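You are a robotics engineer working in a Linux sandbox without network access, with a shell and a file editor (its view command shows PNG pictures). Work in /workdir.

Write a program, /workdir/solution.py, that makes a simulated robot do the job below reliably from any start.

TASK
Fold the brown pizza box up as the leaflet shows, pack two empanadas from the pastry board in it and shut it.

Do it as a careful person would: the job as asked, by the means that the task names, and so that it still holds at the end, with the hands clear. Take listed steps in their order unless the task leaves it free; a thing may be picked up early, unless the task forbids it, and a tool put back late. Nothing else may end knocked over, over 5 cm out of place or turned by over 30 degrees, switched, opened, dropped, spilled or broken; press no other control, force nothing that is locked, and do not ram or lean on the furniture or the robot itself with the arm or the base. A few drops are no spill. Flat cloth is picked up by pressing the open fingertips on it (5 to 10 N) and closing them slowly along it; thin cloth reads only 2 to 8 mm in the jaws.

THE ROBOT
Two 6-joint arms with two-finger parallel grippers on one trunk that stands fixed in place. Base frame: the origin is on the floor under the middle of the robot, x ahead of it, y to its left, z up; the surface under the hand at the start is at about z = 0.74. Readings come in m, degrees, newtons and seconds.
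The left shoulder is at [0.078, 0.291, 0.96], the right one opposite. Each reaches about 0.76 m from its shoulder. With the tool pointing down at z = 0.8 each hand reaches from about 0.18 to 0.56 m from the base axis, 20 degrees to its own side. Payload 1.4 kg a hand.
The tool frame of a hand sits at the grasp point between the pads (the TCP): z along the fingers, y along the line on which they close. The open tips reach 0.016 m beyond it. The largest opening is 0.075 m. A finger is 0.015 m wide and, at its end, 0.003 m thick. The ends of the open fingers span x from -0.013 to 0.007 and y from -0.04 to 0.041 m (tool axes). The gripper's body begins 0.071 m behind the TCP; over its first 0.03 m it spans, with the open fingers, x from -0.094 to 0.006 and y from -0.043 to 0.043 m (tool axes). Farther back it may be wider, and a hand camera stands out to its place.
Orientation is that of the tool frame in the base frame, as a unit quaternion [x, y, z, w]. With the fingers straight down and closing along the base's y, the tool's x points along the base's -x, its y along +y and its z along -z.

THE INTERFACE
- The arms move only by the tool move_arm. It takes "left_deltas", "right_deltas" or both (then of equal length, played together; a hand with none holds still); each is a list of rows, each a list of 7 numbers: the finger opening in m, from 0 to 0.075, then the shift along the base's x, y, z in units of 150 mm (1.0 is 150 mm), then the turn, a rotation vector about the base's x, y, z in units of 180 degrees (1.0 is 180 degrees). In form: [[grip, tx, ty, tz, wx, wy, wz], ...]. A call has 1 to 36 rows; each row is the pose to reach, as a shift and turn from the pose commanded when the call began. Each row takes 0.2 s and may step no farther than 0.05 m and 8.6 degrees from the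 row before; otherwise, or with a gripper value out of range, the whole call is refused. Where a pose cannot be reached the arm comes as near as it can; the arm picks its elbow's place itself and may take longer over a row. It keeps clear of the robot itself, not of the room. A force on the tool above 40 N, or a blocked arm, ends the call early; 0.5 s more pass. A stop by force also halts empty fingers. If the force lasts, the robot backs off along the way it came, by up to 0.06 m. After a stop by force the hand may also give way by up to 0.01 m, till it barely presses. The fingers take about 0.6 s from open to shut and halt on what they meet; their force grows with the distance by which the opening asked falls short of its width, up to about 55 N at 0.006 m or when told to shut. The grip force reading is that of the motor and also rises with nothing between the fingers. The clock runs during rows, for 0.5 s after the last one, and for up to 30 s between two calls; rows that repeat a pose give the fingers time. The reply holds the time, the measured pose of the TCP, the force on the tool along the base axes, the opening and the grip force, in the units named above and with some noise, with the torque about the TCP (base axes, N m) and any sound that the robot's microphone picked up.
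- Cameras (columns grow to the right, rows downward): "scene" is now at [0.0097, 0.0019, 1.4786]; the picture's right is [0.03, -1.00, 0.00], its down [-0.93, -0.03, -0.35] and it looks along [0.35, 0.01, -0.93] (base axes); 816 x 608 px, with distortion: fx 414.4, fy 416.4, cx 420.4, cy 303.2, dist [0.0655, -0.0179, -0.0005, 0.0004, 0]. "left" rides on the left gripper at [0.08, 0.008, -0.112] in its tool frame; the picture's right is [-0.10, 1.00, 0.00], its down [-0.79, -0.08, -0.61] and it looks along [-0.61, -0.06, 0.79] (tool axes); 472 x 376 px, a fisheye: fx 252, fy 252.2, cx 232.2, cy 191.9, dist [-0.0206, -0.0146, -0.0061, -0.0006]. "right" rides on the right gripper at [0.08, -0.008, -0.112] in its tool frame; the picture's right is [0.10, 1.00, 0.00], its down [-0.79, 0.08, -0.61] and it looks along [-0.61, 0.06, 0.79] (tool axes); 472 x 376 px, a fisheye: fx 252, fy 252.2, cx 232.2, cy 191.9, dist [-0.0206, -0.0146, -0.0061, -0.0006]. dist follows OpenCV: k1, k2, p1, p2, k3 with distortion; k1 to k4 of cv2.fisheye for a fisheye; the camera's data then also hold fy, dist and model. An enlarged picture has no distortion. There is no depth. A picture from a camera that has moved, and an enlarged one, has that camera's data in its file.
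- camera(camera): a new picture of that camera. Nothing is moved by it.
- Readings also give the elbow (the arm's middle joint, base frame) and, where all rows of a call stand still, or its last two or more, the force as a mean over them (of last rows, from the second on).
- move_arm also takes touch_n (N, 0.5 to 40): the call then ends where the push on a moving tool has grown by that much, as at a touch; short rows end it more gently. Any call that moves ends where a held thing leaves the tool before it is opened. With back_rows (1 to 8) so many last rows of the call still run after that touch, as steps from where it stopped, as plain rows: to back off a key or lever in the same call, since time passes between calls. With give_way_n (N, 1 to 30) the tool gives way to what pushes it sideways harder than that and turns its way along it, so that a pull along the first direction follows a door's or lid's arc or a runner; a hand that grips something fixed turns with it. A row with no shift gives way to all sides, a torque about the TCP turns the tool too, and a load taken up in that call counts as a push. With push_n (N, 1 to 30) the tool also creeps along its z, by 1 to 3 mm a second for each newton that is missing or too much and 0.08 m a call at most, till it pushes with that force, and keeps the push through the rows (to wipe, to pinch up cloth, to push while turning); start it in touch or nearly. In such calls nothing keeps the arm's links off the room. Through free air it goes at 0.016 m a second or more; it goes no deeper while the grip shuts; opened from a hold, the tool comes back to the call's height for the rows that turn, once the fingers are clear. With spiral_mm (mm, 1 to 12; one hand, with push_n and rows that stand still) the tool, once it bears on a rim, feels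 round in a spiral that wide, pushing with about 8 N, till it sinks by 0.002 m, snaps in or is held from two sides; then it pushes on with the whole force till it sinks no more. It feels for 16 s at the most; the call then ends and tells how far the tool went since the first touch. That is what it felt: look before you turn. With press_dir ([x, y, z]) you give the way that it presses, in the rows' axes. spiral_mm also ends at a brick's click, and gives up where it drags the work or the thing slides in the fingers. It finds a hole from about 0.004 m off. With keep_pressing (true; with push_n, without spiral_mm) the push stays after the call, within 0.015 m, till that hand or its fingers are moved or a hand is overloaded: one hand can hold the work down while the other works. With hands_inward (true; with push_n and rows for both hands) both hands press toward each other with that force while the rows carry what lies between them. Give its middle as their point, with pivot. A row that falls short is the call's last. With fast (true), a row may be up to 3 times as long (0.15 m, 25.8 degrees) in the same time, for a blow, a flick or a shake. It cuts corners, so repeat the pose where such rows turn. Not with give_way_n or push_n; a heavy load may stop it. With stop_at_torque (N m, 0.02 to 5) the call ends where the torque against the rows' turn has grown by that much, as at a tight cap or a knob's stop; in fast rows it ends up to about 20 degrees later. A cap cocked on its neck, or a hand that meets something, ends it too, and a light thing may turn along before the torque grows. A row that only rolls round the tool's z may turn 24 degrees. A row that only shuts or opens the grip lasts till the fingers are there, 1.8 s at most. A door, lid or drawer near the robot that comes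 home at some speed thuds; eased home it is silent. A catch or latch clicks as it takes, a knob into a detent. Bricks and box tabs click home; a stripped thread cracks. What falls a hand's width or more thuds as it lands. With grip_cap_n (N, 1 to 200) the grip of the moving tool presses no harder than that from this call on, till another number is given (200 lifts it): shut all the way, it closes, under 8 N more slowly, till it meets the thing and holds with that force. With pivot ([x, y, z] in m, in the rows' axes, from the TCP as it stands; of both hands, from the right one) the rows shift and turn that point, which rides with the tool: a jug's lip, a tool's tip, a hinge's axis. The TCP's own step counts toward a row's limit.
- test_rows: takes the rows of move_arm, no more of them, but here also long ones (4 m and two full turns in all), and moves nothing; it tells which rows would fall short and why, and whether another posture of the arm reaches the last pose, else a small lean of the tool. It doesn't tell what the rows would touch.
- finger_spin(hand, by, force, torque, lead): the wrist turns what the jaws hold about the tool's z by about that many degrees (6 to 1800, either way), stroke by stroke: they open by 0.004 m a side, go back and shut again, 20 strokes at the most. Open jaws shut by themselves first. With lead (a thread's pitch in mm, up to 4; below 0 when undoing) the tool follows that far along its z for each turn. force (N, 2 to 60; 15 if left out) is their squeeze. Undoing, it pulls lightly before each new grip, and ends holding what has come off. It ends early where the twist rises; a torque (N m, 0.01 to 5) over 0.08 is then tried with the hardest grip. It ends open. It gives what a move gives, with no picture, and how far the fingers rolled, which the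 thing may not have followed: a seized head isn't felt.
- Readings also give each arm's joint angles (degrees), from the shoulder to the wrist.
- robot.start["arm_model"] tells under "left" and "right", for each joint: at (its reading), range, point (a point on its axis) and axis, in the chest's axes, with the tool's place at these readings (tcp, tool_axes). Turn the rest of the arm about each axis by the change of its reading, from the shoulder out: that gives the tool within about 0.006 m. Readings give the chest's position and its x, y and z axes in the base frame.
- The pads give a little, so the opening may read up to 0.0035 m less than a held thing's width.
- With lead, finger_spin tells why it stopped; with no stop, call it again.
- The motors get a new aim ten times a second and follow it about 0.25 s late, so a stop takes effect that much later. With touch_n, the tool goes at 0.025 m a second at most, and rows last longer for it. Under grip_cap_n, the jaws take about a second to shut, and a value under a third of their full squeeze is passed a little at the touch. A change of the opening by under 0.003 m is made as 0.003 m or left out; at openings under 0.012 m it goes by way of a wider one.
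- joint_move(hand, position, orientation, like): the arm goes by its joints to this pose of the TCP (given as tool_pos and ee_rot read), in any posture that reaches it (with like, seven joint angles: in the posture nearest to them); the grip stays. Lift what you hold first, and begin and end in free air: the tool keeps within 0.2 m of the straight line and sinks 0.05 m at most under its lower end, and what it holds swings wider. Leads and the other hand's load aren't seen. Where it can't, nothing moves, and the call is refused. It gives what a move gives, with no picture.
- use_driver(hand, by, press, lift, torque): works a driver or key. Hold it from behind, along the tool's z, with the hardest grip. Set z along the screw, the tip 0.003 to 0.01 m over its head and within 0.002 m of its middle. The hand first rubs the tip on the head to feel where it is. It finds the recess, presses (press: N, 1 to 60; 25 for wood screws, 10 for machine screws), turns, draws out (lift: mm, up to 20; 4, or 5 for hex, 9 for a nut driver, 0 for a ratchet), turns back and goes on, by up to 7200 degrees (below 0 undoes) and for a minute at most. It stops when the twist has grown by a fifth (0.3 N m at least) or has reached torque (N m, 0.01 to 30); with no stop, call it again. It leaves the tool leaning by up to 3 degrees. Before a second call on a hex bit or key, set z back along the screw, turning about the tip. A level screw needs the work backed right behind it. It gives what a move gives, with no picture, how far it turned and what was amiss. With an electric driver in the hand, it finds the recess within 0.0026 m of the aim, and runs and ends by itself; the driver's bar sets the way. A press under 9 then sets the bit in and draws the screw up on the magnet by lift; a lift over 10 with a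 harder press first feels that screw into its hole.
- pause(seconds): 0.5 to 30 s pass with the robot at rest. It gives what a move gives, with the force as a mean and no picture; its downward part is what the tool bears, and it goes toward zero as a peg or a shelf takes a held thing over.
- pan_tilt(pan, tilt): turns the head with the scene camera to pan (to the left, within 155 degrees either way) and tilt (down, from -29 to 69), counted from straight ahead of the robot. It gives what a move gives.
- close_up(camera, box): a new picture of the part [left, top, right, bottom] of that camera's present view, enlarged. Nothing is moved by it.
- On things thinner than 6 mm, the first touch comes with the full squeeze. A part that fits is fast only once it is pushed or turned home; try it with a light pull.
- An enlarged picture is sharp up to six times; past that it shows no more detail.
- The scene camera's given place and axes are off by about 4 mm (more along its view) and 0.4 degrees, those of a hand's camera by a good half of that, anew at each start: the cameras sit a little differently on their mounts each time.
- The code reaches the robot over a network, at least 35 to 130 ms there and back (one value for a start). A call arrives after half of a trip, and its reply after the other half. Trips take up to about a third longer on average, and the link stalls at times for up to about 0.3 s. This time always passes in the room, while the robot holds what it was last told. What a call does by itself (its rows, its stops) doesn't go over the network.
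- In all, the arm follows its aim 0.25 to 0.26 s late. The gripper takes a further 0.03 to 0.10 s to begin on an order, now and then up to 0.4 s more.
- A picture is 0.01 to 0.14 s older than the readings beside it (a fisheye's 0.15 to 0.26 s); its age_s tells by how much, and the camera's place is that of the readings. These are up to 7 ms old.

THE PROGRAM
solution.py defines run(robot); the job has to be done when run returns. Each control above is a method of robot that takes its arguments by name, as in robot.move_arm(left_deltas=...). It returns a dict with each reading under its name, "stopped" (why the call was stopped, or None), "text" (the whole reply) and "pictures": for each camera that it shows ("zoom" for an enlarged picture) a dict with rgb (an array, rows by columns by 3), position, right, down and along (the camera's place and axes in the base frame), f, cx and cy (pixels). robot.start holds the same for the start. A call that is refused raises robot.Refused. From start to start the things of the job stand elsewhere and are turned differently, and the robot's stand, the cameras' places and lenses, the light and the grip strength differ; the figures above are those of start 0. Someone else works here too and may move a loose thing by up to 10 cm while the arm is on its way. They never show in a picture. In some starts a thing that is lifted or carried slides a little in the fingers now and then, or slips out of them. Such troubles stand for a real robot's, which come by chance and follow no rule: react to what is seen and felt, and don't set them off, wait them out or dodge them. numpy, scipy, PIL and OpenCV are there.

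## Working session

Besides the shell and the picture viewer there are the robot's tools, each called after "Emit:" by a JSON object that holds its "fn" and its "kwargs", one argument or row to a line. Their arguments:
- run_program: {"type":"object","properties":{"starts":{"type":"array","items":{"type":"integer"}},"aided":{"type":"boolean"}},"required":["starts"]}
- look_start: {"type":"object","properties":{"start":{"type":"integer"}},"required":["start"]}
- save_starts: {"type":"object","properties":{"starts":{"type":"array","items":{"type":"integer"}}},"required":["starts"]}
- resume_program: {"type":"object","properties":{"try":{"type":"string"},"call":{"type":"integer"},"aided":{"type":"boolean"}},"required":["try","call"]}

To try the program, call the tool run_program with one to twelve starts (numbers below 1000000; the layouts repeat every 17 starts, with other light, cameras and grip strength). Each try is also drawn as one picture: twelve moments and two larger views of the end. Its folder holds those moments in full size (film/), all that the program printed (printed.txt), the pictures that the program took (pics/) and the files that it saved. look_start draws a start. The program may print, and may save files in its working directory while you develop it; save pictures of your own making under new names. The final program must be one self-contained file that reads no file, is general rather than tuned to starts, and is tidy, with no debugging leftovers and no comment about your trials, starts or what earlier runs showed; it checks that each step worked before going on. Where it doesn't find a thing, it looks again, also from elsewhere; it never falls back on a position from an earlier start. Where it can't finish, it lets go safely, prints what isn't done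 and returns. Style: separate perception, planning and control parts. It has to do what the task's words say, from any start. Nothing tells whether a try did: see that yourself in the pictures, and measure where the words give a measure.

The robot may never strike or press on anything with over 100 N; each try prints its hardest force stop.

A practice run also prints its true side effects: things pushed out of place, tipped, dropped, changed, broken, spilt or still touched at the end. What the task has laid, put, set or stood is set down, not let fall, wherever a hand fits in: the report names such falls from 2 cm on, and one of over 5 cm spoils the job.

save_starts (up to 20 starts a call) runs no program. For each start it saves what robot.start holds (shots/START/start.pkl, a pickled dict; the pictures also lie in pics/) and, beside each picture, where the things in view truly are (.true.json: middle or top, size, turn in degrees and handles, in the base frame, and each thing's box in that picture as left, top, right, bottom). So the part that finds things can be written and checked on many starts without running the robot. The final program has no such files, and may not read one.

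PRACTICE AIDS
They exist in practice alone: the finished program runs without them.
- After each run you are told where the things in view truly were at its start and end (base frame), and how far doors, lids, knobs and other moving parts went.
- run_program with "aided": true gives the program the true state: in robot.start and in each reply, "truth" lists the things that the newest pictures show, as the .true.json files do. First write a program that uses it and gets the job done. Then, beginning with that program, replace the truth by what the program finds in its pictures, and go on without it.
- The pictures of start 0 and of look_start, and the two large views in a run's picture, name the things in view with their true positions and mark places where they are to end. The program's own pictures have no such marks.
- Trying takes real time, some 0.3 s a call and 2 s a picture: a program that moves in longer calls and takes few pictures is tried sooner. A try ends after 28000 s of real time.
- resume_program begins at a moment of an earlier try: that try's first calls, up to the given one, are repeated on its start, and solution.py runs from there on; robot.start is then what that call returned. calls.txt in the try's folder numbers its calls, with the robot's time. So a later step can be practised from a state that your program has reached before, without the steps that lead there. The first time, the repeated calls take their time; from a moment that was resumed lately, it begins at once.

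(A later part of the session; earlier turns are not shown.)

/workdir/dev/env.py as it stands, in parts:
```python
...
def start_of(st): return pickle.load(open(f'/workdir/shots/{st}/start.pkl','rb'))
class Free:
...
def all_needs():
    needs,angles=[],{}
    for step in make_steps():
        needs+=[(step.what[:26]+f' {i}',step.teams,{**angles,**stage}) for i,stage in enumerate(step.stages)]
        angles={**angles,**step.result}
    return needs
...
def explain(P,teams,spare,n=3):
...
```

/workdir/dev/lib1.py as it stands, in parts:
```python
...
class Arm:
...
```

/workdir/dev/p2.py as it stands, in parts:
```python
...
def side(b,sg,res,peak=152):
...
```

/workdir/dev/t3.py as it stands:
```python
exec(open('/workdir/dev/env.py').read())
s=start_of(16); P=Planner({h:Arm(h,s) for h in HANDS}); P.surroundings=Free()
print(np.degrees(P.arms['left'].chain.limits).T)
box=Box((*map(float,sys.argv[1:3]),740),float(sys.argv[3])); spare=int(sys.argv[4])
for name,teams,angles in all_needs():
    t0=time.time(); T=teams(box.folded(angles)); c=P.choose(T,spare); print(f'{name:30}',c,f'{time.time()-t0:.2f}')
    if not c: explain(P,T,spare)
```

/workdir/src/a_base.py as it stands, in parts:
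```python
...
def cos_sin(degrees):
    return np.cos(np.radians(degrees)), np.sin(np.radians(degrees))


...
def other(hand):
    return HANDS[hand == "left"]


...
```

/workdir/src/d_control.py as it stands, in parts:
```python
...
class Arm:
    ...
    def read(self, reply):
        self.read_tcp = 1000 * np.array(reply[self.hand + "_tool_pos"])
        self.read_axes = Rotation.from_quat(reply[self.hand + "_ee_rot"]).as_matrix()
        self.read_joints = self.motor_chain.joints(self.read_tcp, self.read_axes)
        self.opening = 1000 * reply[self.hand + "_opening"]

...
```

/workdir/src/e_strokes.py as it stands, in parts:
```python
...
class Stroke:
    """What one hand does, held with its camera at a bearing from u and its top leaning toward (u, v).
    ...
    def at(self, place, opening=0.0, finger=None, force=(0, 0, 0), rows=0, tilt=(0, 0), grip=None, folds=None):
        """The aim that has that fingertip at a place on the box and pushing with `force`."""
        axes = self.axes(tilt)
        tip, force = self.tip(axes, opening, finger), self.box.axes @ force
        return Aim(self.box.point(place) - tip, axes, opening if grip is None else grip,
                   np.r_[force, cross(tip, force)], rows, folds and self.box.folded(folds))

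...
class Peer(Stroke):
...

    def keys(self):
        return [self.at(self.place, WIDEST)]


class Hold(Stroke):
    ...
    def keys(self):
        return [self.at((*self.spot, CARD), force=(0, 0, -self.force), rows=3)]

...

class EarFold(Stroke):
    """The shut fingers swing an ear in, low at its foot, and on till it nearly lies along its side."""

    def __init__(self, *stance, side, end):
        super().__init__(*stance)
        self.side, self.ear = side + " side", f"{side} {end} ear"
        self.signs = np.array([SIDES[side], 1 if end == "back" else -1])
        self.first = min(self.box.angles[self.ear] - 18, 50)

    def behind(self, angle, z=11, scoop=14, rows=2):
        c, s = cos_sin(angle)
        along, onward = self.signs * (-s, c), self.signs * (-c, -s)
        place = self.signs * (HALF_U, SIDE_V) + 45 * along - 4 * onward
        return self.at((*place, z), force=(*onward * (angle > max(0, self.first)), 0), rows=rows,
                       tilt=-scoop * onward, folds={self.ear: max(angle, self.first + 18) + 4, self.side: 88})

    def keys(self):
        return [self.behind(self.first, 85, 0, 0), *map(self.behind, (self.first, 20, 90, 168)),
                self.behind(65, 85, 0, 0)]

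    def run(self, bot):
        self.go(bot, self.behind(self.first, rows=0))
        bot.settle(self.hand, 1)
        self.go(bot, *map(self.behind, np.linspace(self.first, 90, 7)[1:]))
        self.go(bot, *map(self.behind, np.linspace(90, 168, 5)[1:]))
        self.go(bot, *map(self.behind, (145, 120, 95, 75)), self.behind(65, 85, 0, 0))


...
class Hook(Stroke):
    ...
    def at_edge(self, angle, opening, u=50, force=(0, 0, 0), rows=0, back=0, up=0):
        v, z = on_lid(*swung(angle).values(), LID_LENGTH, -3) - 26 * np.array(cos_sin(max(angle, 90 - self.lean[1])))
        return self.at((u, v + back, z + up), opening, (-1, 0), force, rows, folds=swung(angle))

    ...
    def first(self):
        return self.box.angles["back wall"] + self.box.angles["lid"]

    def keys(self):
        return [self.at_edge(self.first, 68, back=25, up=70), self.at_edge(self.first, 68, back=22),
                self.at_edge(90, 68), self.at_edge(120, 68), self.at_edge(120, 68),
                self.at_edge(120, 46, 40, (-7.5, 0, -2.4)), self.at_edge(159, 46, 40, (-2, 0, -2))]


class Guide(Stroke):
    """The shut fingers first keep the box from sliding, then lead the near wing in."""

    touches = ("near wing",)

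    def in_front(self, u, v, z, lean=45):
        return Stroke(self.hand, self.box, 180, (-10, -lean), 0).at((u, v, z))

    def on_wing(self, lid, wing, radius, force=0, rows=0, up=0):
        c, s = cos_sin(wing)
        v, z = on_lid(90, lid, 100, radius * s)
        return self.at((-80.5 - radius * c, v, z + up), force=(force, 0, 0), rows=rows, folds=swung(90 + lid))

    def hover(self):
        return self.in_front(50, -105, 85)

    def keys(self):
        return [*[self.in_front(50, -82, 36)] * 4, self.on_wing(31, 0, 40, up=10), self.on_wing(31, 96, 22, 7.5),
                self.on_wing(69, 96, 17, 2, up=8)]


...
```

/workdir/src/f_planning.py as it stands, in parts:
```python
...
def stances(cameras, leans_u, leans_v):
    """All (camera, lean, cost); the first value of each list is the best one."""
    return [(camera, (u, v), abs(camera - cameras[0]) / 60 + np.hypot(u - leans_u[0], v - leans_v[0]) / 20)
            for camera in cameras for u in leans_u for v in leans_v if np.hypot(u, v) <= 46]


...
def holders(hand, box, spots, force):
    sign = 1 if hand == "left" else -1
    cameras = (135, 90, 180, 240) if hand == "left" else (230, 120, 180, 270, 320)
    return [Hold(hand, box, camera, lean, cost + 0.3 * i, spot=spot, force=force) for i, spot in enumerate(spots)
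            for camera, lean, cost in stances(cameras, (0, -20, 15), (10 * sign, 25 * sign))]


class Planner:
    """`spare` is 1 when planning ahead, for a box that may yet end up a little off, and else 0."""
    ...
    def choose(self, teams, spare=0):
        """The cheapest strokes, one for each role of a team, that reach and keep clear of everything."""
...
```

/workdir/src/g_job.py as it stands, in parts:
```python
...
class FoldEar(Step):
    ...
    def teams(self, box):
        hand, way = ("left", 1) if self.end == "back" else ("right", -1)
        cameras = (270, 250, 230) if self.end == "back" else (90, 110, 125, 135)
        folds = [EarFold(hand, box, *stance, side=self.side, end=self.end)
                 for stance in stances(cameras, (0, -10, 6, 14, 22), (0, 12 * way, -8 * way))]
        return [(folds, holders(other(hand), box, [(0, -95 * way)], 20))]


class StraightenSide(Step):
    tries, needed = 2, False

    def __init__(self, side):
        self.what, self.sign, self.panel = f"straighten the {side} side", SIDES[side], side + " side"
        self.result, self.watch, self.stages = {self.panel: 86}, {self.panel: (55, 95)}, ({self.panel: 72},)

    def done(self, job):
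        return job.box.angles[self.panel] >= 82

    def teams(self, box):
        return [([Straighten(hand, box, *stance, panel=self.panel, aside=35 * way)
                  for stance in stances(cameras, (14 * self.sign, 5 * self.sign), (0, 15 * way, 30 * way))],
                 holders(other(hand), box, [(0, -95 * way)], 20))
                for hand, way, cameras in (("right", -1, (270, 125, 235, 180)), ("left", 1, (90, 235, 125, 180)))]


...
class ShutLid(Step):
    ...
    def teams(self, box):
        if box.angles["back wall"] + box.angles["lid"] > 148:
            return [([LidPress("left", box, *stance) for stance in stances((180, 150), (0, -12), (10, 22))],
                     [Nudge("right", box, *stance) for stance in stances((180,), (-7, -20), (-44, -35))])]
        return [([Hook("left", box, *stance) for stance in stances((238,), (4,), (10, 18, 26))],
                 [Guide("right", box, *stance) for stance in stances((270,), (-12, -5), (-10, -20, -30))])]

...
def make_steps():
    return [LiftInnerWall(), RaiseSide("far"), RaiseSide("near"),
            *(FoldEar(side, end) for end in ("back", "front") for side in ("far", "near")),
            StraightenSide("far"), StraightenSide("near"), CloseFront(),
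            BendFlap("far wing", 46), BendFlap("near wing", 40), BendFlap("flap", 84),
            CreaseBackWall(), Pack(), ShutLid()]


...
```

```bash
cd /workdir; sed -n 1,200p dev/p5.py | cut -c1-250 | head -90; grep -h "ear\|Ear" runs/039_start16/log.txt runs/040_start16/log.txt | cut -c1-200 | head -40
```

```text
class Shut:
    def __init__(s,b,kl,kr): s.b,s.kl,s.kr=b,kl,kr
    def left(s,tau,g=75,k=0,n=None,F=(0,0,0),back=0,up=0,u=50):
        cam,lu,lv=s.kl; R=s.b.aim(cam+(215-cam)*k,lu,lv); be=min(tau,90); f=side_of(s.b,R,(-1,0))
        P=chain(be,tau-be,143,-3)-26*np.array(cs(max(tau,90-lv)))
        return s.b.at((u,P[0]+back,P[1]+up),R,g*MM,f,n,F)
    def right(s,la,w=96,n=None,N=0,up=0,d=19,l=100):
        cam,lu,lv=s.kr; c,k=cs(w); v,z=chain(90,la,l,d*k)
        return s.b.at((-80.5-d*c,v,z+up),s.b.aim(cam,lu,lv),0.,0,n,(N,0,0))
    def front(s,u,v,z,n=None,F=0,t=45): return s.b.at((u,v,z),s.b.aim(180,-10,-t),0.,0,n,(0,F,0))
    def go(s,tag,**w):
        b=s.b; b.move(**w); out=''
        for n in w:
            h=b.h[n]; p,R=h.pose(); r=tip(h.open,side_of(b,R,(-1,0))); P=b.loc(p+R@r); pg,Rg=h.goal(); out+=f" {n[0]}{P.round().astype(int)}e{(P-b.loc(pg+Rg@r)).round().astype(int)}F{b.B.T@h.force(r)}"
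        bx=b.loc(np.array(b.tbox['centre'])); log(f"{b.n} {tag}{out} ="+' '.join(f'{now(b,k):.0f}' for k in ('back wall','lid','lid flap','left lid wing','right lid wing'))+f" bx{bx[0]:.0f},{bx[1]:.0f},{b.tbox['yaw']:.0f}")
def shut(b,t0=32):
    L=[(abs(lv-10)/20,k,[Shut(b,k,0).left(t0,68,back=20,up=40),Shut(b,k,0).left(90,68),Shut(b,k,0).left(120,68),Shut(b,k,0).left(120,42),Shut(b,k,0).left(158,42)]) for lv in (10,18,26) for k in [(238,4,lv)]]
    Rr=[(abs(lv)/20,k,[Shut(b,0,k).front(55,-81,36)]*2+[Shut(b,0,k).right(30,0,d=34,up=30),Shut(b,0,k).right(30),Shut(b,0,k).right(68)]) for lv in (-10,-20,-30) for k in [(270,-12,lv)]]
    s=Shut(b,*choose(b,('left',L),('right',Rr)))
    transit(b,'right',s.front(50,-105,85)); s.go('stop',right=[s.front(50,-98,38),s.front(50,-81,36)])
    transit(b,'left',s.left(t0,68,back=25,up=70)); s.go('behind',left=[s.left(t0,68,back=22)])
    s.go('up',left=[s.left(t,68,n=2,F=(0,-.8,0)) for t in (t0,45,58,70,80,90)])
    s.go('over',left=[s.left(t,68,n=3,F=(0,-f,-z)) for t,f,z in ((100,1.4,.5),(110,1.2,1.4),(120,.6,2.4))]); b.save('over')
    s.go('leave',right=[s.front(50,-100,45),s.front(-60,-140,90,t=35)]); s.go('side',right=[b.at((-122,-70,125),b.aim(*s.kr)),s.right(31,0,d=40,up=10)])
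    s.go('near',left=[s.left(120,50,0,4,(0,-.6,-2.4))],right=[s.right(31,42,4,d=25)])
    tuck(b,s)
def tuck(b,s,Q=7.5):
    s.go('in',left=[s.left(120,g,0,3,(-N,-.3,-2.4),u=u) for g,u,N in ((46,50,1.5),(46,46,3.5),(46,42,5.5),(46,40,Q))],right=[s.right(31,w,3,N,d=22) for w,N in ((60,1.5),(72,3.5),(84,5.5),(96,Q))]); b.save('in')
    for A in ((38,45),(52,60),(69,)):
        q=Q if A[0]<45 else 5 if A[0]<60 else 2
        s.go(f'la{A[-1]}',left=[s.left(90+a,46,0,3,(-q,-.8,-2),u=40) for a in A],right=[s.right(a,96,3,q,d=22 if a<55 else 17) for a in A])
        if now(b,'lid')<A[-1]-12 and 'DRY' not in globals(): raise RuntimeError('jam')
    s.go('free',left=[s.left(159,46,0,2,(-1,-1,-2),u=40),s.left(159,62,0,4,(0,-1,-2),u=40)],right=[s.right(69,90,2,1,d=17),s.right(69,30,4,up=20)]); b.save('free'); s.go('out',right=[b.at((-122,-110,120),b.aim(*s.kr))]); park(b,'right')
    s.go('let',left=[s.left(159,62,0,3,up=2,u=40),s.left(155,62,0,3,up=10,u=40),s.left(150,62,0,4,up=60,u=40)]); sync(b,P=(0,0,40)); b.save('ajar')
    if now(b,'lid')<55 and 'DRY' not in globals(): raise RuntimeError('sprang')
def home(b,r=45):
    s=Lid(b,b.aim(180,0,10)); f=Front(b,b.aim(180,-10,0))
    transit(b,'left',s.over(60,r=r)); s.go('land',[s.over(a,T,0,3,r) for a,T in ((30,0),(19,3),(15,6))])
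    s.go('land',[s.over(15,10,0,3,r)]); s.go('ease',[s.over(15,3.5,-1,3,r)])
    transit(b,'right',f.at(-125,75,0,0,t=45)); f.go('near',[f.at(-85,56,0,0,t=45)],0); b.settle('right',n=1)
    for v,F in ((-70,1.5),(-66,3),(-64,4)):
        f.go('nudge',[f.at(v,56,0,0,4,(F,0),t=45)],0); s.go('lid',[s.over(15,3.5,pull=-F*.6,n=3,r=r)])
    s.go('al8',[s.over(10,7,-2,3,r)]); s.go('al8',[s.over(8,10,-2,3,r)]); f.go('away',[f.at(-100,60,0,0,t=45),f.at(-150,80,0,0,t=35)],0)
    for a,N in ((3,10),(0,14),(0,20)): s.go(f'al{a}',[s.over(a,N,-1,4,r)])
    s.go('off',[s.over(0,0,0,3,r),s.over(10,0,0,3,r),s.at(30,120)]); b.call('pause',seconds=30); park(b,'left'); park(b,'right'); sync(b,P=(0,0,40))
144 right back ear l tip[27.3 75.5 11.9] goal[36 77 11] F[ 1.3 -1.5 -1. ] o0/39 IW=8.2 LBE=-29.9 LFE=-29.8 LS=87.2 RBE=86.0 RFE=-11.2 RLW=5.1 RS=82.7 WT=3.0 |[0 0 2]-6,0
145 right back ear l tip[69.  24.3 13.1] goal[68 30 11] F[ 0.7  1.  -0. ] o0/39 IW=8.2 LBE=-29.9 LFE=-29.8 LS=87.2 RBE=166.9 RFE=-11.2 RLW=5.1 RS=67.7 WT=3.0 |[0 0 2]-6,0
154 left back ear l tip[-31.7  80.1  11.4] goal[-37  78  11] F[-0.6 -1.8  0.1] o0/39 IW=8.2 LBE=89.5 LFE=-29.8 LLW=18.0 LS=85.5 RBE=87.4 RFE=-11.2 RS=68.3 WT=3.0 |[0 1 2]-6,0
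155 left back ear l tip[-73.7  29.6  11.9] goal[-68  30  11] F[-0.4  0.  -0.4] o0/39 IW=8.2 LBE=170.9 LFE=-29.8 LLW=18.0 LS=80.8 RBE=87.4 RFE=-11.2 RS=68.3 WT=3.0 |[0 1 2]-6,0
165 right front ear r tip[ 33.6 -75.7  11.2] goal[ 36 -78  11] F[0.4 1.  0.1] o0/42 IW=8.2 LBE=87.6 LFE=-29.8 LS=80.8 RBE=87.4 RFE=92.6 RLW=5.1 RS=84.5 WT=3.0 |[0 1 1]-6,0
166 right front ear r tip[ 71.4 -28.6  14.8] goal[ 68 -30  11] F[ 0.7 -0.2 -0.3] o0/42 IW=8.2 LBE=87.6 LLW=18.0 LS=80.8 RBE=87.4 RFE=171.6 RLW=5.1 RS=78.5 WT=3.0 |[0 1 1]-6,0
178 left front ear r tip[-36.3 -75.4   9. ] goal[-37 -78  11] F[-0.2 -1.1  1.5] o0/42 IW=8.2 LBE=87.6 LFE=-29.8 LS=80.8 RBE=87.4 RFE=87.9 RLW=5.1 RS=85.4 WT=3.0 |[0 1 1]-6,0
179 left front ear r tip[-72.8 -29.3   9.8] goal[-68 -30  11] F[-0.3 -1.4  1. ] o0/42 IW=8.2 LBE=87.6 LFE=-29.8 LS=80.8 RBE=87.4 RFE=96.2 RLW=5.1 RS=85.4 WT=3.0 |[-1  1  1]-7,0
CHECKPOINT ears call 182
178 left front ear r tip[-48.7 -90.1   6. ] goal[-37 -78  11] F[ 2.   3.1 -1.4] o0/42 IW=6.2 LBE=87.6 LFE=67.8 LS=91.9 RBE=87.4 RFE=87.9 RLW=5.1 RS=85.4 WT=1.5 |[0 1 1]-6,0
179 left front ear r tip[-58.5 -33.    9.5] goal[-68 -30  11] F[-3.2 -0.4  0.1] o0/42 IW=6.5 LBE=87.6 LFE=149.4 LS=85.3 RBE=87.4 RFE=113.1 RLW=5.1 RS=85.4 WT=2.4 |[-1  1  1]-7,0
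CHECKPOINT ears call 182
```

```bash
cd /workdir; python3 - <<'E'
p='/workdir/src/e_strokes.py'; s=open(p).read()
old=s[s.index("class EarFold(Stroke):"):s.index("    def keys(self):\n        return [self.behind(self.first, 85")]
new='''class EarFold(Stroke):
    """The shut fingers swing an ear in, low at its foot, and on till it nearly lies along its side.

    The hand turns along with the ear, by at most `swivel` to either side of its bearing.
    """

    def __init__(self, *stance, side, end, swivel):
        super().__init__(*stance)
        self.side, self.ear, self.swivel = side + " side", f"{side} {end} ear", swivel
        self.signs = np.array([SIDES[side], 1 if end == "back" else -1])
        self.first = min(self.box.angles[self.ear] - 18, 50)

    def behind(self, angle, z=11, scoop=14, rows=2):
        c, s = cos_sin(angle)
        along, onward = self.signs * (-s, c), self.signs * (-c, -s)
        place = self.signs * (HALF_U, SIDE_V) + 45 * along - 4 * onward
        camera = self.camera + np.clip(self.signs.prod() * (angle - 90), -self.swivel, self.swivel)
        return Stroke(self.hand, self.box, camera, self.lean, 0).at(
            (*place, z), force=(*onward * (angle > max(0, self.first)), 0), rows=rows, tilt=-scoop * onward,
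            folds={self.ear: max(angle, self.first + 18) + 4, self.side: 88})

'''
s=s.replace(old,new); open(p,'w').write(s)
p='/workdir/src/g_job.py'; s=open(p).read()
old=s[s.index('        cameras = (270, 250, 230) if self.end == "back"'):s.index('        return [(folds, holders(other(hand), box, [(0, -95 * way)], 20))]')]
new='''        bearings = ((180 + 90 * way, 0), (180 + 70 * way, 0), (180, 55), (180 - 20 * way, 50), (180, 35))
        folds = [EarFold(hand, box, camera, lean, cost + i / 4, side=self.side, end=self.end, swivel=swivel)
                 for i, (bearing, swivel) in enumerate(bearings)
                 for camera, lean, cost in stances((bearing,), (0, -8, 8), (0, 10 * way, -8 * way))]
'''
s=s.replace(old,new); open(p,'w').write(s)
E
cat > dev/t4.py <<'E'
exec(open('/workdir/dev/env.py').read())
s=start_of(16); P=Planner({h:Arm(h,s) for h in HANDS}); P.surroundings=Free()
N=all_needs(); sel=[int(a) for a in sys.argv[1].split(',')] if len(sys.argv)>1 else range(len(N))
xs=range(280,491,30); ys=range(240,-31,-30); yaws=(-20,-5,10,25)
for i in sel:
    name,teams,angles=N[i]; print(i,name,' rows x',list(xs)[::-1],' cols y 240..-30, yaws',yaws)
    for x in list(xs)[::-1]:
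        row=f'{x} '
        for yaw in yaws:
            for y in ys:
                T=teams(Box((x,y,740),yaw,angles)); row+='#' if P.choose(T,1) else '+' if P.choose(T,0) else '.'
            row+='  '
        print(row)
E
(python3 dev/t4.py 2,4,5,6,7 > /tmp/m1.txt &  python3 dev/t4.py 8,11,18,19,20,21 > /tmp/m2.txt; wait); cat /tmp/m1.txt /tmp/m2.txt
```

```text
2 raise the far side 1  rows x [490, 460, 430, 400, 370, 340, 310, 280]  cols y 240..-30, yaws (-20, -5, 10, 25)
490 ........+#  ..........  ..........  ++########  
460 ....######  ........+#  #######...  ##########  
430 #.######++  #####+...#  ##########  #######+++  
400 #+++#+++++  ####+++#++  ######++++  #####+++++  
370 #+++++++++  ###+++++++  #####+++++  #####+++++  
340 ++++...+++  ##++++++++  ###+++++++  ####++++++  
310 ##++++...+  #+++++++..  ##+++++..+  ###+++++++  
280 +++.......  +++.......  ++++......  #+++++....  
4 raise the near side 1  rows x [490, 460, 430, 400, 370, 340, 310, 280]  cols y 240..-30, yaws (-20, -5, 10, 25)
490 .##+++##++  ####++++++  #####+++++  ######++++  
460 ###++#++++  ####++++++  #####+++++  #####+++++  
430 #++##+++++  ####++++++  ####++++++  ####++++++  
400 +####+++++  ##++++++++  ####++++++  ####++++++  
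370 ##########  ####++++++  ###++++#++  ##########  
340 ##########  ..........  ..........  ...+######  
310 ..........  ..........  ..........  ..........  
280 ..........  ..........  ..........  ..........  
5 fold the far back ear in 0  rows x [490, 460, 430, 400, 370, 340, 310, 280]  cols y 240..-30, yaws (-20, -5, 10, 25)
490 ..........  ..........  ...+++....  ...####+..  
460 ..........  ..........  ########+.  .######+..  
430 ..........  ########..  ##########  ##########  
400 ######....  #########.  ##########  ##########  
370 #########.  ##########  ##########  #########+  
340 ##########  ##########  ##########  ########+.  
310 ##########  ##########  ##########  #####+....  
280 +++++++###  ##########  ########..  #####.....  
6 fold the near back ear in 0  rows x [490, 460, 430, 400, 370, 340, 310, 280]  cols y 240..-30, yaws (-20, -5, 10, 25)
490 ##########  ##########  ##########  ..########  
460 ##########  ##########  ##########  .#########  
430 ##########  ##########  ##########  ##########  
400 ##########  ##########  ##########  ######....  
370 ##########  ##########  #######...  ++++......  
340 ##########  #######...  ..........  ..........  
310 ..........  ..........  ..........  ..........  
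280 ..........  ..........  ..........  ..........  
7 fold the far front ear in 0  rows x [490, 460, 430, 400, 370, 340, 310, 280]  cols y 240..-30, yaws (-20, -5, 10, 25)
490 ........+#  ..........  ..........  ..........  
460 ........+#  ..........  ..........  ..........  
430 ........##  .......###  ..........  ..........  
400 ......####  .....#####  ........##  ..........  
370 ......####  .....+####  .......###  .........#  
340 ......+###  .....#####  .....#####  .......###  
310 .......+++  ....######  ...#######  .....#####  
280 ..........  ...+++++##  ..+#######  ....+++##+  
8 fold the near front ear in 0  rows x [490, 460, 430, 400, 370, 340, 310, 280]  cols y 240..-30, yaws (-20, -5, 10, 25)
490 .....#####  .....+####  ....######  ....######  
460 ....######  .....#####  ..########  ...#######  
430 .....+####  ....######  .#########  ..########  
400 ..........  .....++###  .+########  ..########  
370 ..........  ........+#  ..+#######  .+########  
340 ..........  ..........  ........+#  ..+#######  
310 ..........  ..........  ..........  ....++++++  
280 ..........  ..........  ..........  ..........  
11 fold the front wall over a 0  rows x [490, 460, 430, 400, 370, 340, 310, 280]  cols y 240..-30, yaws (-20, -5, 10, 25)
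490 ....######  ....######  ....######  ....+#####  
460 ....######  ...#######  ...#######  ...#######  
430 ...#######  ..########  ..########  ..########  
400 ..+#######  ..########  ..########  ..########  
370 ...#######  .#########  .#########  .#########  
340 ..........  ..########  +#########  ##########  
310 ..........  ..########  .#########  ++########  
280 ..........  ..........  ..###+++++  ...#######  
18 crease the back wall 0  rows x [490, 460, 430, 400, 370, 340, 310, 280]  cols y 240..-30, yaws (-20, -5, 10, 25)
490 ....+#####  ...#######  .....#####  .......++.  
460 ....+#####  ..########  ...#######  .....###+.  
430 ....+#####  .#########  ..########  ....#####+  
400 ..########  .#########  .#########  ..+#######  
370 .+########  ##########  +#########  .+########  
340 ..########  ##########  ##########  .#########  
310 ..++++++++  ##########  ##########  ##########  
280 ..........  ..........  ##########  .#########  
19 pack two empanadas 0  rows x [490, 460, 430, 400, 370, 340, 310, 280]  cols y 240..-30, yaws (-20, -5, 10, 25)
490 .......###  ........##  ..........  ..........  
460 ......####  .......###  ........##  .........#  
430 .....#####  .....#####  ......####  .......###  
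400 ....######  ....######  .....#####  ......####  
370 ...#######  ...#######  ....######  .....#####  
340 ..########  ...#######  ...#######  ....######  
310 .#########  ..########  ..+#######  ...#######  
280 .#########  .#########  ..########  ..+#######  
20 shut the lid 0  rows x [490, 460, 430, 400, 370, 340, 310, 280]  cols y 240..-30, yaws (-20, -5, 10, 25)
490 ..........  ..........  ..........  ..........  
460 ..........  ..........  ..........  ..........  
430 ..........  ..........  ..........  ..........  
400 ..........  ..........  ..........  ..........  
370 ..........  ..........  ..........  ..........  
340 ..........  ..........  ..........  ..........  
310 ..........  ..........  ..........  ..........  
280 ..........  ..........  ..........  ..........  
21 shut the lid 1  rows x [490, 460, 430, 400, 370, 340, 310, 280]  cols y 240..-30, yaws (-20, -5, 10, 25)
490 ##########  ##########  .#########  .....+####  
460 ##########  ##########  ##########  ..+#######  
430 ##########  ##########  ##########  .#########  
400 ##########  ##########  ##########  ##########  
370 ++++++++++  ##########  ##########  ##########  
340 ..........  ##########  ##########  ##########  
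310 ..........  ..........  ##########  ++++++++++  
280 ..........  ..........  ..........  ..........  
```

```bash
cd /workdir; python3 - <<'E'
p='/workdir/src/g_job.py'; s=open(p).read()
a=s.index('        hand, way = ("left", 1) if self.end == "back" else ("right", -1)'); b=s.index('class StraightenSide')
new='''        way, teams = 1 if self.end == "back" else -1, []
        bearings = ((180 + 90 * way, 0), (180 + 70 * way, 0), (180, 55), (180 - 20 * way, 50), (180, 35))
        for hand, outward in (("left", 1), ("right", -1)):
            folds = [EarFold(hand, box, camera, lean, cost + i / 4 + (outward != way), side=self.side, end=self.end,
                             swivel=swivel) for i, (bearing, swivel) in enumerate(bearings)
                     for camera, lean, cost in stances((bearing,), (0, -8, 8), (0, 10 * outward, -8 * outward))]
            spots = [(0, -95 * way)] if outward == way else [(-45 * SIDES[self.side], v * way) for v in (95, 130)]
            teams.append((folds, holders(other(hand), box, spots, 20)))
        return teams


'''
s=s[:a]+new+s[b:]; open(p,'w').write(s)
E
python3 dev/t4.py 7 > /tmp/m1.txt & python3 dev/t3.py 386 88 9 0 | tail -22; wait; cat /tmp/m1.txt; grep -h choose runs/069_start16/log.txt runs/068_start16/log.txt
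```

```text
        EarFold(right, 110, [0. 0.]) ['k0:qj2=-15', 'k0:qpj2=-15', 'k1:qj2=-15', 'k1:qpj2=-15', 'k2:qj2=-15', 'k2:qpj2=-15', 'k2:card far front ear=-1.1']
        EarFold(right, 90, [0. 8.]) ['k0:qj2=-15', 'k0:qpj2=-15', 'k1:qj2=-15', 'k1:qpj2=-15', 'k2:qj2=-15', 'k2:qpj2=-15', 'k2:card far front ear=-1.3', 'k3:qj5=4', 'k4:qj5=-6', 'k4:qpj5=-6', 'k5:qj5=1', 'k5:qpj5=1']
    role Hold left 24 of 24
fold the near front ear in 0   (EarFold(right, 110, [0. 0.]), Hold(left, 135, [ 0. 10.])) 0.04
straighten the far side 0      (Straighten(left, 90, [14. 15.]), Hold(right, 230, [  0. -10.])) 0.02
straighten the near side 0     (Straighten(right, 270, [-14.   0.]), Hold(left, 135, [ 0. 10.])) 0.02
fold the front wall over a 0   (FrontWall(right, 180, [-12.   0.]), Hold(left, 135, [ 0. 10.])) 0.02
bend the lid's far wing up 0   (FirstLift(left, 90, [0. 0.]),) 0.00
bend the lid's far wing up 1   (Curl(left, 90, [0. 0.]),) 0.00
bend the lid's near wing u 0   (FirstLift(left, 90, [0. 0.]),) 0.00
bend the lid's near wing u 1   (Curl(left, 90, [0. 0.]),) 0.00
bend the lid's flap up 0       (FirstLift(left, 180, [-0.  0.]),) 0.00
bend the lid's flap up 1       (Curl(left, 180, [-0.  0.]),) 0.00
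crease the back wall 0         (RaiseLid(left, 90, [-8.  0.]), Hold(right, 180, [  0. -35.])) 0.01
pack two empanadas 0           (Place(right, 270, [ -0. -24.]),) 0.00
shut the lid 0                 None 0.06
    role Hook left 3 of 3
    role Guide right 0 of 6
        Guide(right, 270, [-12. -10.]) ['k6:card lid=-0.8']
        Guide(right, 270, [ -5. -10.]) ['k6:card lid=-0.9,flap=-0.3']
        Guide(right, 270, [-12. -20.]) ['k6:card lid=0.1', 'k7:card lid=0.1']
shut the lid 1                 (LidPress(left, 180, [ 0. 10.]), Nudge(right, 180, [ -7. -44.])) 0.01
7 fold the far front ear in 0  rows x [490, 460, 430, 400, 370, 340, 310, 280]  cols y 240..-30, yaws (-20, -5, 10, 25)
490 ........+#  ..........  ..........  ..........  
460 +.......+#  ..........  ..........  ..........  
430 +++.....##  +......###  ..........  ..........  
400 ++++..####  +++..#####  #.......##  ..........  
370 ......####  ++++.+####  ++#....###  ###......#  
340 ......+###  +..+.#####  ++++######  #+++#..###  
310 .......+++  ++.+######  +..#######  +++++#####  
280 ..........  ...+++++##  +++#######  +++++++##+  
choose 60 ((238, 4, 10), (270, -12, -10)) 2
```

```bash
cd /workdir; sed -i 's/    touches = ("near wing",)/    touches = ("near wing", "lid", "flap")/' src/e_strokes.py; cat > dev/t5.py <<'E'
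exec(open('/workdir/dev/env.py').read())
s=start_of(16); P=Planner({h:Arm(h,s) for h in HANDS}); P.surroundings=Free()
name,teams,angles=all_needs()[int(sys.argv[1])]
for a in sys.argv[2:]:
    x,y,yaw=map(float,a.split(',')); T=teams(Box((x,y,740),yaw,angles)); print(name,a,P.choose(T,0),P.choose(T,1)); explain(P,T,0,4)
E
python3 dev/t5.py 7 385,150,5 385,180,-5; python3 dev/t4.py 20
```

```text
fold the far front ear in 0 385,150,5 None None
    role EarFold left 1 of 45
    role Hold right 56 of 60
       best gap (-14, [-8, 6, -12, 1, 3, -14], EarFold(left, 180, [-8.  0.]), Hold(right, 230, [  0. -25.]))
    role EarFold right 0 of 45
        EarFold(right, 90, [0. 0.]) ['k0:qj2=-15', 'k0:qpj2=-15', 'k1:qj2=-15', 'k1:qpj2=-15', 'k2:qj2=-15', 'k2:qpj2=-15', 'k2:card far front ear=-1.4', 'k3:qj5=-5', 'k3:qpj5=-5', 'k4:qj5=-12', 'k4:qpj5=-12', 'k5:qj5=-6', 'k5:qpj5=-6']
        EarFold(right, 110, [0. 0.]) ['k0:qj2=-15', 'k0:qpj2=-15', 'k1:qj2=-15', 'k1:qpj2=-15', 'k2:qj2=-15', 'k2:qpj2=-15']
        EarFold(right, 90, [0. 8.]) ['k0:qj2=-15', 'k0:qpj2=-15', 'k1:qj2=-15', 'k1:qpj2=-15', 'k2:qj2=-15', 'k2:qpj2=-15', 'k2:card far front ear=0.5', 'k3:qj5=-7', 'k3:qpj5=-7', 'k4:qj5=-15', 'k4:qpj5=-15', 'k5:qj5=-9', 'k5:qpj5=-9']
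        EarFold(right, 90, [-8.  0.]) ['k0:qj5=-2', 'k0:qpj5=-2', 'k1:qj2=-15', 'k1:qpj2=-15', 'k2:qj5=-0', 'k2:qpj5=-0', 'k3:qj5=-8', 'k3:qpj5=-8', 'k4:qj5=-13', 'k4:qpj5=-13', 'k5:qj5=-8', 'k5:qpj5=-8']
    role Hold left 24 of 24
fold the far front ear in 0 385,180,-5 (EarFold(left, 90, [ 0. 10.]), Hold(right, 270, [-20. -25.])) None
    role EarFold left 6 of 45
    role Hold right 52 of 60
       best gap (-4, [51, 29, -4, 1, 3, 20], EarFold(left, 90, [ 0. 10.]), Hold(right, 230, [-20. -10.]))
    role EarFold right 0 of 45
        EarFold(right, 90, [0. 0.]) ['k0:qj2=-15', 'k0:qpj2=-15', 'k1:qj2=-15', 'k1:qpj2=-15', 'k2:qj5=-11', 'k2:qpj5=-11', 'k3:qj5=-20', 'k3:qpj5=-20', 'k4:qj5=-25', 'k4:qpj5=-25', 'k5:qj5=-20', 'k5:qpj5=-20']
        EarFold(right, 110, [0. 0.]) ['k0:qj2=-15', 'k0:qpj2=-15', 'k1:qj2=-15', 'k1:qpj2=-15', 'k2:qj2=-10', 'k2:qpj2=-10', 'k3:qj5=2', 'k3:qpj5=1', 'k4:qj5=-4', 'k4:qpj5=-4', 'k5:qj5=1', 'k5:qpj5=1']
        EarFold(right, 90, [0. 8.]) ['k0:qj5=-16', 'k0:qpj5=-16', 'k1:qj5=-15', 'k1:qpj5=-15', 'k2:qj2=-15', 'k2:qpj2=-15', 'k2:card far front ear=-0.7', 'k3:qj5=-21', 'k3:qpj5=-21', 'k4:qj5=-28', 'k4:qpj5=-28', 'k5:qj5=-22', 'k5:qpj5=-22']
        EarFold(right, 90, [-8.  0.]) ['k0:qj5=-15', 'k0:qpj5=-15', 'k1:qj2=-15', 'k1:qpj2=-15', 'k1:card far front ear=-1.2', 'k2:qj5=-14', 'k2:qpj5=-14', 'k3:qj5=-23', 'k3:qpj5=-23', 'k4:qj5=-26', 'k4:qpj5=-26', 'k5:qj5=-22', 'k5:qpj5=-22']
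    role Hold left 24 of 24
20 shut the lid 0  rows x [490, 460, 430, 400, 370, 340, 310, 280]  cols y 240..-30, yaws (-20, -5, 10, 25)
490 ..........  ..........  ..........  ..........  
460 ..........  ..........  .....+++..  ..........  
430 ..........  ..........  ...##+++++  ..........  
400 ..........  ..........  .++###++++  ..........  
370 ..........  ....+#####  .+#####+++  ...++++...  
340 ..........  ......++++  ......+++.  ..........  
310 ..........  ..........  ..........  ..........  
280 ..........  ..........  ..........  ..........  
```

```bash
cd /workdir; python3 - <<'E'
p='/workdir/src/e_strokes.py'; s=open(p).read()
s=s.replace('''        return Stroke(self.hand, self.box, camera, self.lean, 0).at(
            (*place, z), force''','''        return Stroke(self.hand, self.box, camera, self.lean * np.clip((90 - angle) / 70, 0, 1), 0).at(
            (*place, z), force''')
s=s.replace("    The hand turns along with the ear, by at most `swivel` to either side of its bearing.\n","    The hand turns along with the ear, by at most `swivel` to either side of its bearing, and leans only at first.\n")
open(p,'w').write(s)
p='/workdir/src/g_job.py'; s=open(p).read()
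a=s.index('        way, teams = 1 if self.end == "back" else -1, []'); b=s.index('class StraightenSide')
new='''        hand, way = ("left", 1) if self.end == "back" else ("right", -1)
        bearings = ((180 + 90 * way, 0), (180 + 70 * way, 0), (180, 55), (180 - 20 * way, 50), (180 - 35 * way, 35))
        folds = [EarFold(hand, box, camera, lean, cost + i / 4, side=self.side, end=self.end, swivel=swivel)
                 for i, (bearing, swivel) in enumerate(bearings)
                 for camera, lean, cost in stances((bearing,), (0, -6), (0, 12 * way, 24 * way, 34 * way, -8 * way))]
        return [(folds, holders(other(hand), box, [(0, -95 * way)], 20))]


'''
s=s[:a]+new+s[b:]; open(p,'w').write(s)
E
python3 dev/t4.py 5,6,7,8 > /tmp/m1.txt & python3 dev/t5.py 20 400,120,-5 430,120,-5 400,120,25 340,120,10 | cut -c1-200; wait; cat /tmp/m1.txt
```

```text
shut the lid 0 400,120,-5 None None
    role Hook left 0 of 3
        Hook(left, 238, [ 4. 10.]) ['k0:qj3=-8', 'k0:qpj3=-8', 'k2:qj3=4']
        Hook(left, 238, [ 4. 18.]) ['k0:qj3=-16', 'k0:qpj3=-16']
        Hook(left, 238, [ 4. 26.]) ['k0:qj3=-19', 'k0:qpj3=-19', 'k1:qj3=-5', 'k1:qpj3=-5']
    role Guide right 5 of 6
shut the lid 0 430,120,-5 None None
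    role Hook left 0 of 3
        Hook(left, 238, [ 4. 10.]) ['k0:qj2=-15', 'k0:qpj2=-15', 'k1:qj2=-15', 'k1:qpj2=-15', 'k2:qj2=-15', 'k2:qpj2=-15', 'k3:qj2=-15', 'k3:qpj2=-15', 'k4:qj2=-15', 'k4:qpj2=-15', 'k5:qj3=4', 'k5:qpj
        Hook(left, 238, [ 4. 18.]) ['k0:qj2=-15', 'k0:qpj2=-15', 'k1:qj2=-15', 'k1:qpj2=-15', 'k2:qj2=-15', 'k2:qpj2=-15', 'k3:qj3=-2', 'k3:qpj3=-2', 'k4:qj3=-2', 'k4:qpj3=-2', 'k5:qpj3=-2']
        Hook(left, 238, [ 4. 26.]) ['k0:qj3=-17', 'k0:qpj3=-17', 'k1:qj2=-15', 'k1:qpj2=-15', 'k2:qj2=-12', 'k2:qpj2=-12', 'k3:qj3=2', 'k4:qj3=2', 'k5:qpj3=1']
    role Guide right 4 of 6
shut the lid 0 400,120,25 None None
    role Hook left 3 of 3
    role Guide right 0 of 6
        Guide(right, 270, [-12. -10.]) ['k0:qj2=-15', 'k0:qpj2=-15', 'k1:qj2=-10', 'k1:qpj2=-10', 'k2:qj2=-10', 'k2:qpj2=-10', 'k3:qj2=-10', 'k3:qpj2=-10', 'k4:qj2=-10', 'k4:qpj2=-10']
        Guide(right, 270, [ -5. -10.]) ['k0:qj2=-15', 'k0:qpj2=-15', 'k1:qj2=-10', 'k1:qpj2=-10', 'k2:qj2=-10', 'k2:qpj2=-10', 'k3:qj2=-10', 'k3:qpj2=-10', 'k4:qj2=-10', 'k4:qpj2=-10']
        Guide(right, 270, [-12. -20.]) ['k0:qj2=-15', 'k0:qpj2=-15', 'k1:qj2=-10', 'k1:qpj2=-10', 'k2:qj2=-10', 'k2:qpj2=-10', 'k3:qj2=-10', 'k3:qpj2=-10', 'k4:qj2=-10', 'k4:qpj2=-10']
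        Guide(right, 270, [ -5. -20.]) ['k0:qj2=-15', 'k0:qpj2=-15', 'k1:qj2=-10', 'k1:qpj2=-10', 'k2:qj2=-10', 'k2:qpj2=-10', 'k3:qj2=-10', 'k3:qpj2=-10', 'k4:qj2=-10', 'k4:qpj2=-10']
shut the lid 0 340,120,10 None None
    role Hook left 3 of 3
    role Guide right 2 of 6
       best gap (7, [366, 351, 201, 141, 71, 7, 39], Hook(left, 238, [ 4. 18.]), Guide(right, 270, [ -5. -10.]))
5 fold the far back ear in 0  rows x [490, 460, 430, 400, 370, 340, 310, 280]  cols y 240..-30, yaws (-20, -5, 10, 25)
490 ..........  ..........  ...##.####  ...###+...  
460 ..........  ..........  ##########  .#####....  
430 #.........  ########+.  ##########  ######....  
400 #####.....  ##########  #########+  #####+....  
370 ##+######.  ##+++++###  #########.  #####.....  
340 #++++++++#  #++++++###  ###+####+.  #####.....  
310 ##########  ##++++####  ##+####+..  ####+.....  
280 ..........  ##########  #######...  ####......  
6 fold the near back ear in 0  rows x [490, 460, 430, 400, 370, 340, 310, 280]  cols y 240..-30, yaws (-20, -5, 10, 25)
490 ##########  ##########  #+########  ...#####..  
460 ##########  ##########  ##########  .#########  
430 ##########  ##########  ##########  ##########  
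400 ##########  ##########  ########+.  ####......  
370 ##########  #######++.  ++++......  ..........  
340 ##########  ..........  ..........  ..........  
310 ..........  ..........  ..........  ..........  
280 ..........  ..........  ..........  ..........  
7 fold the far front ear in 0  rows x [490, 460, 430, 400, 370, 340, 310, 280]  cols y 240..-30, yaws (-20, -5, 10, 25)
490 .........#  ..........  ..........  ..........  
460 .........+  ......####  ..........  ..........  
430 ..........  ....+#####  ..........  ..........  
400 ..........  .....+####  .......+##  ..........  
370 ..........  ......+###  .....#####  ..........  
340 ..........  .......###  ..+#######  .......###  
310 ..........  ........##  ..+#######  .....+++++  
280 ..........  .........#  ...+++++++  ..........  
8 fold the near front ear in 0  rows x [490, 460, 430, 400, 370, 340, 310, 280]  cols y 240..-30, yaws (-20, -5, 10, 25)
490 .........#  .....#####  ......####  .......###  
460 .......###  .....+####  .....#####  ......####  
430 .......+##  ......####  ....######  ....######  
400 ..........  .....++###  ...#######  ...#######  
370 ..........  ..........  ..+++++++#  ...#######  
340 ..........  ..........  .........+  ..########  
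310 ..........  ..........  ..........  .....+####  
280 ..........  ..........  ..........  ..........  
```

```bash
cd /workdir; python3 - <<'E'
p='/workdir/src/e_strokes.py'; s=open(p).read()
s=s.replace("camera, self.lean * np.clip((90 - angle) / 70, 0, 1), 0).at(","camera, self.lean, 0).at(")
s=s.replace(" to either side of its bearing, and leans only at first.\n"," to either side of its bearing.\n")
s=s.replace("self.at_edge(self.first, 68, back=25, up=70)","self.at_edge(self.first, 68, back=30, up=45)")
open(p,'w').write(s)
p='/workdir/src/g_job.py'; s=open(p).read()
a=s.index('        hand, way = ("left", 1) if self.end == "back" else ("right", -1)'); b=s.index('class StraightenSide')
new='''        way, teams = 1 if self.end == "back" else -1, []
        bearings = ((180 + 90 * way, 0), (180 + 70 * way, 0), (180 + 55 * way, 0), (180, 55), (180 - 20 * way, 50))
        for hand, outward in (("left", 1), ("right", -1)):
            folds = [EarFold(hand, box, camera, lean, cost + i / 4 + (outward != way), side=self.side, end=self.end,
                             swivel=swivel) for i, (bearing, swivel) in enumerate(bearings)
                     for camera, lean, cost in stances((bearing,), (0, -9, 6), np.array([0, 12, 22, -8]) * outward)]
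            spots = [(0, -95 * way)] if outward == way else [(-u * SIDES[self.side], 100 * way) for u in (45, 62)]
            teams.append((folds, holders(other(hand), box, spots, 20)))
        return teams


'''
s=s[:a]+new+s[b:]
s=s.replace('for end in ("back", "front") for side in ("far", "near")),','for side in ("near", "far") for end in ("back", "front")),')
s=s.replace("stances((238,), (4,), (10, 18, 26))","stances((238,), (4, -4), (10, 18, 4, 26))")
open(p,'w').write(s)
E
python3 dev/t4.py 5,6,7,8 > /tmp/m1.txt & python3 dev/t4.py 9,10,20 ; wait; cat /tmp/m1.txt
```

```text
9 straighten the far side 0  rows x [490, 460, 430, 400, 370, 340, 310, 280]  cols y 240..-30, yaws (-20, -5, 10, 25)
490 .......###  ..........  ..........  ..########  
460 ....######  ..........  ..###.....  .#########  
430 #.+#######  +.......##  ##########  ##########  
400 ##########  ##########  ##########  ##########  
370 ##########  ##########  ##########  ##########  
340 ##########  ##########  ##########  ##########  
310 ##########  ##########  ##########  ##########  
280 ##########  ##########  ##########  ##########  
10 straighten the near side 0  rows x [490, 460, 430, 400, 370, 340, 310, 280]  cols y 240..-30, yaws (-20, -5, 10, 25)
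490 ##########  ##########  ##########  ##########  
460 ##########  ##########  ##########  ##########  
430 ##########  ##########  ##########  ##########  
400 ##########  ##########  ##########  ##########  
370 ##########  ##########  ##########  ##########  
340 ##########  ..........  ..........  ##########  
310 ..........  ..........  ..........  ##########  
280 ..........  ..........  ..........  ..........  
20 shut the lid 0  rows x [490, 460, 430, 400, 370, 340, 310, 280]  cols y 240..-30, yaws (-20, -5, 10, 25)
490 ..........  ..........  ..........  ..........  
460 ..........  ..........  ....++++..  ..........  
430 ..........  ..........  ..+##+++++  ..........  
400 ..........  .......++.  .++###++++  ......+++.  
370 ........+.  ..+#######  .+#######+  ...+++++..  
340 ..........  ......++++  ......+++.  ..........  
310 ..........  ..........  ..........  ..........  
280 ..........  ..........  ..........  ..........  
5 fold the near back ear in 0  rows x [490, 460, 430, 400, 370, 340, 310, 280]  cols y 240..-30, yaws (-20, -5, 10, 25)
490 ##########  ##########  ##########  ..#######+  
460 ##########  ##########  ##########  .#######++  
430 ##########  ##########  ##########  #######+++  
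400 ##########  ##########  ##########  ######+.++  
370 ##########  ##########  ######+...  ###.......  
340 ##########  ########+.  ..........  ..........  
310 ++++++++++  ..........  ..........  ..........  
280 ..........  ..........  ..........  ..........  
6 fold the near front ear in 0  rows x [490, 460, 430, 400, 370, 340, 310, 280]  cols y 240..-30, yaws (-20, -5, 10, 25)
490 .++###+###  .#########  ..########  ...#######  
460 .+########  .#########  .#########  ..########  
430 .++++++++#  .+########  ##########  .#########  
400 .+++++++++  ...+######  +#########  ##########  
370 ..........  +++.....++  +#########  ##########  
340 ..........  ..........  .......###  +#########  
310 ..........  ..........  ..........  ..+#######  
280 ..........  ..........  ..........  ..........  
7 fold the far back ear in 0  rows x [490, 460, 430, 400, 370, 340, 310, 280]  cols y 240..-30, yaws (-20, -5, 10, 25)
490 ..........  ..........  ..#####+..  ..########  
460 ..........  ..........  ##########  .#########  
430 ##........  ##########  ##########  ##########  
400 #######...  ##########  ##########  ##########  
370 ##########  ##########  ##########  #########+  
340 ##########  ##########  ##########  #########.  
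310 ##########  ##########  ##########  ########..  
280 ##########  ##########  ##########  ######+...  
8 fold the far front ear in 0  rows x [490, 460, 430, 400, 370, 340, 310, 280]  cols y 240..-30, yaws (-20, -5, 10, 25)
490 .......+##  ..........  ..........  ..........  
460 .....#####  .......+##  ..........  ..........  
430 +++.######  #...######  ..........  ..........  
400 +++.+#####  ++#.+#####  #+....####  ..........  
370 ++++.+####  +++#######  #++..#####  ###......#  
340 ......+###  ++########  +++#######  #+++#.####  
310 .......+##  ++########  ++########  ++++######  
280 ........+#  ..+#######  #+########  ++++++####  
```

```bash
cd /workdir; export OMP_NUM_THREADS=1 OPENBLAS_NUM_THREADS=1; (timeout 560 python3 dev/dry2.py 0 1 2 3 4 5 6 7 8 > /tmp/d1.txt 2>&1 & timeout 560 python3 dev/dry2.py 9 10 11 12 13 14 15 16 > /tmp/d2.txt 2>&1; wait); cat /tmp/d1.txt /tmp/d2.txt | grep -v cpu.[0-9].[0-9]$ | uniq | cut -c1-150
```

```text
start 9 calls 320 pics 93 robot 829s cpu 29s
    12 35s relocation Drag(left, 135, [-0.  0.]) [430. 210.   5.] spare 1 serves 8 of 22
    12 35s cpu 18.5
    40 119s route right -7 37
    114 320s relocation Drag(left, 135, [-0.  0.]) [385. 180.  -5.] spare 1 serves 6 of 14
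    259 670s relocation Drag(left, 135, [-0.  0.]) [385. 120.   5.] spare 1 serves 3 of 3
Gave up: could not get the hands clear and see the box again. Not done: lift the inner wall's edge off the table; raise the far side; raise the near s
start 10 calls 23 pics 15 robot 75s cpu 39s
    12 38s relocation Drag(left, 135, [-0.  0.]) [370. 240.  25.] spare 1 serves 11 of 22
    12 38s cpu 35.6
    23 75s route right -20 23
    23 75s SETBACK calibrate an arm no free way for the right hand
    23 75s route right -20 23
    23 75s SETBACK in recovery no free way for the right hand
    23 75s route right -20 23
    23 75s SETBACK in recovery no free way for the right hand
    23 75s route right -20 23
    23 75s SETBACK in recovery no free way for the right hand
    23 75s route right -20 23
    23 75s SETBACK in recovery no free way for the right hand
Gave up: could not calibrate an arm. Not done: lift the inner wall's edge off the table; raise the far side; raise the near side; fold the near back e
start 11 calls 17 pics 19 robot 46s cpu 65s
    11 32s relocation Drag(left, 135, [-0.  0.]) [370. 180.  25.] spare 1 serves 14 of 22
    11 32s cpu 62.7
    17 46s route right -20 20
    17 46s SETBACK calibrate an arm no free way for the right hand
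    17 46s route right -20 20
    17 46s SETBACK calibrate an arm no free way for the right hand
    17 46s route right -20 20
    17 46s SETBACK calibrate an arm no free way for the right hand
    17 46s route right -20 20
    17 46s SETBACK calibrate an arm no free way for the right hand
start 12 calls 314 pics 89 robot 801s cpu 56s
    12 37s relocation Drag(left, 135, [-0.  0.]) [385. 210.  15.] spare 1 serves 14 of 22
    12 37s cpu 49.4
    200 523s relocation Drag(left, 135, [-0.  0.]) [400.  90.   5.] spare 1 serves 8 of 8
start 13 calls 321 pics 95 robot 843s cpu 37s
    11 31s relocation Drag(left, 135, [-0.  0.]) [415. 240.   5.] spare 1 serves 11 of 22
    11 31s cpu 24.6
    148 441s relocation Drag(left, 135, [-0.  0.]) [385. 120.  -5.] spare 1 serves 9 of 11
    293 776s CLOSE 129 -9 Hook(left, 238, [ 4. 10.])
start 14 calls 330 pics 101 robot 856s cpu 51s
    11 33s relocation Drag(left, 135, [-0.  0.]) [460. 150.  25.] spare 1 serves 6 of 22
    11 33s cpu 27.5
    112 312s relocation Drag(left, 135, [-0.  0.]) [430. 240.  -5.] spare 0 serves 3 of 14
    112 312s cpu 11.4
    145 421s relocation Drag(left, 135, [-0.  0.]) [445. 150.  -5.] spare 1 serves 8 of 11
    263 688s relocation Drag(left, 135, [-0.  0.]) [445.  60.  -5.] spare 1 serves 1 of 3
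    289 754s relocation Tow(right, 180, [-10.   0.]) [430.  90.   5.] spare 0 serves 2 of 2
Gave up: could not fold the front wall over and click its tabs in. Not done: fold the front wall over and click its tabs in; bend the lid's far wing u
start 15 calls 194 pics 65 robot 535s cpu 18s
    12 35s relocation Drag(left, 135, [-0.  0.]) [445. 240.   5.] spare 1 serves 8 of 22
    12 35s cpu 10.5
    107 305s relocation Drag(left, 135, [-0.  0.]) [415. 180. -15.] spare 1 serves 11 of 14
    150 430s SETBACK fold the front wall over and click its tabs in the right hand cannot reach
    170 477s SETBACK fold the front wall over and click its tabs in the right hand cannot reach
    190 523s SETBACK fold the front wall over and click its tabs in the right hand cannot reach
start 16 calls 322 pics 95 robot 835s cpu 47s
    12 39s relocation Drag(left, 135, [-0.  0.]) [370. 240.  25.] spare 1 serves 11 of 22
    12 39s cpu 39.4
    149 432s relocation Drag(left, 135, [-0.  0.]) [370. 150.  -5.] spare 1 serves 11 of 11
    293 766s CLOSE 161 -7 Hook(left, 238, [ 4. 10.])
    294 768s CLOSE 155 -13 Hook(left, 238, [ 4. 10.])
```

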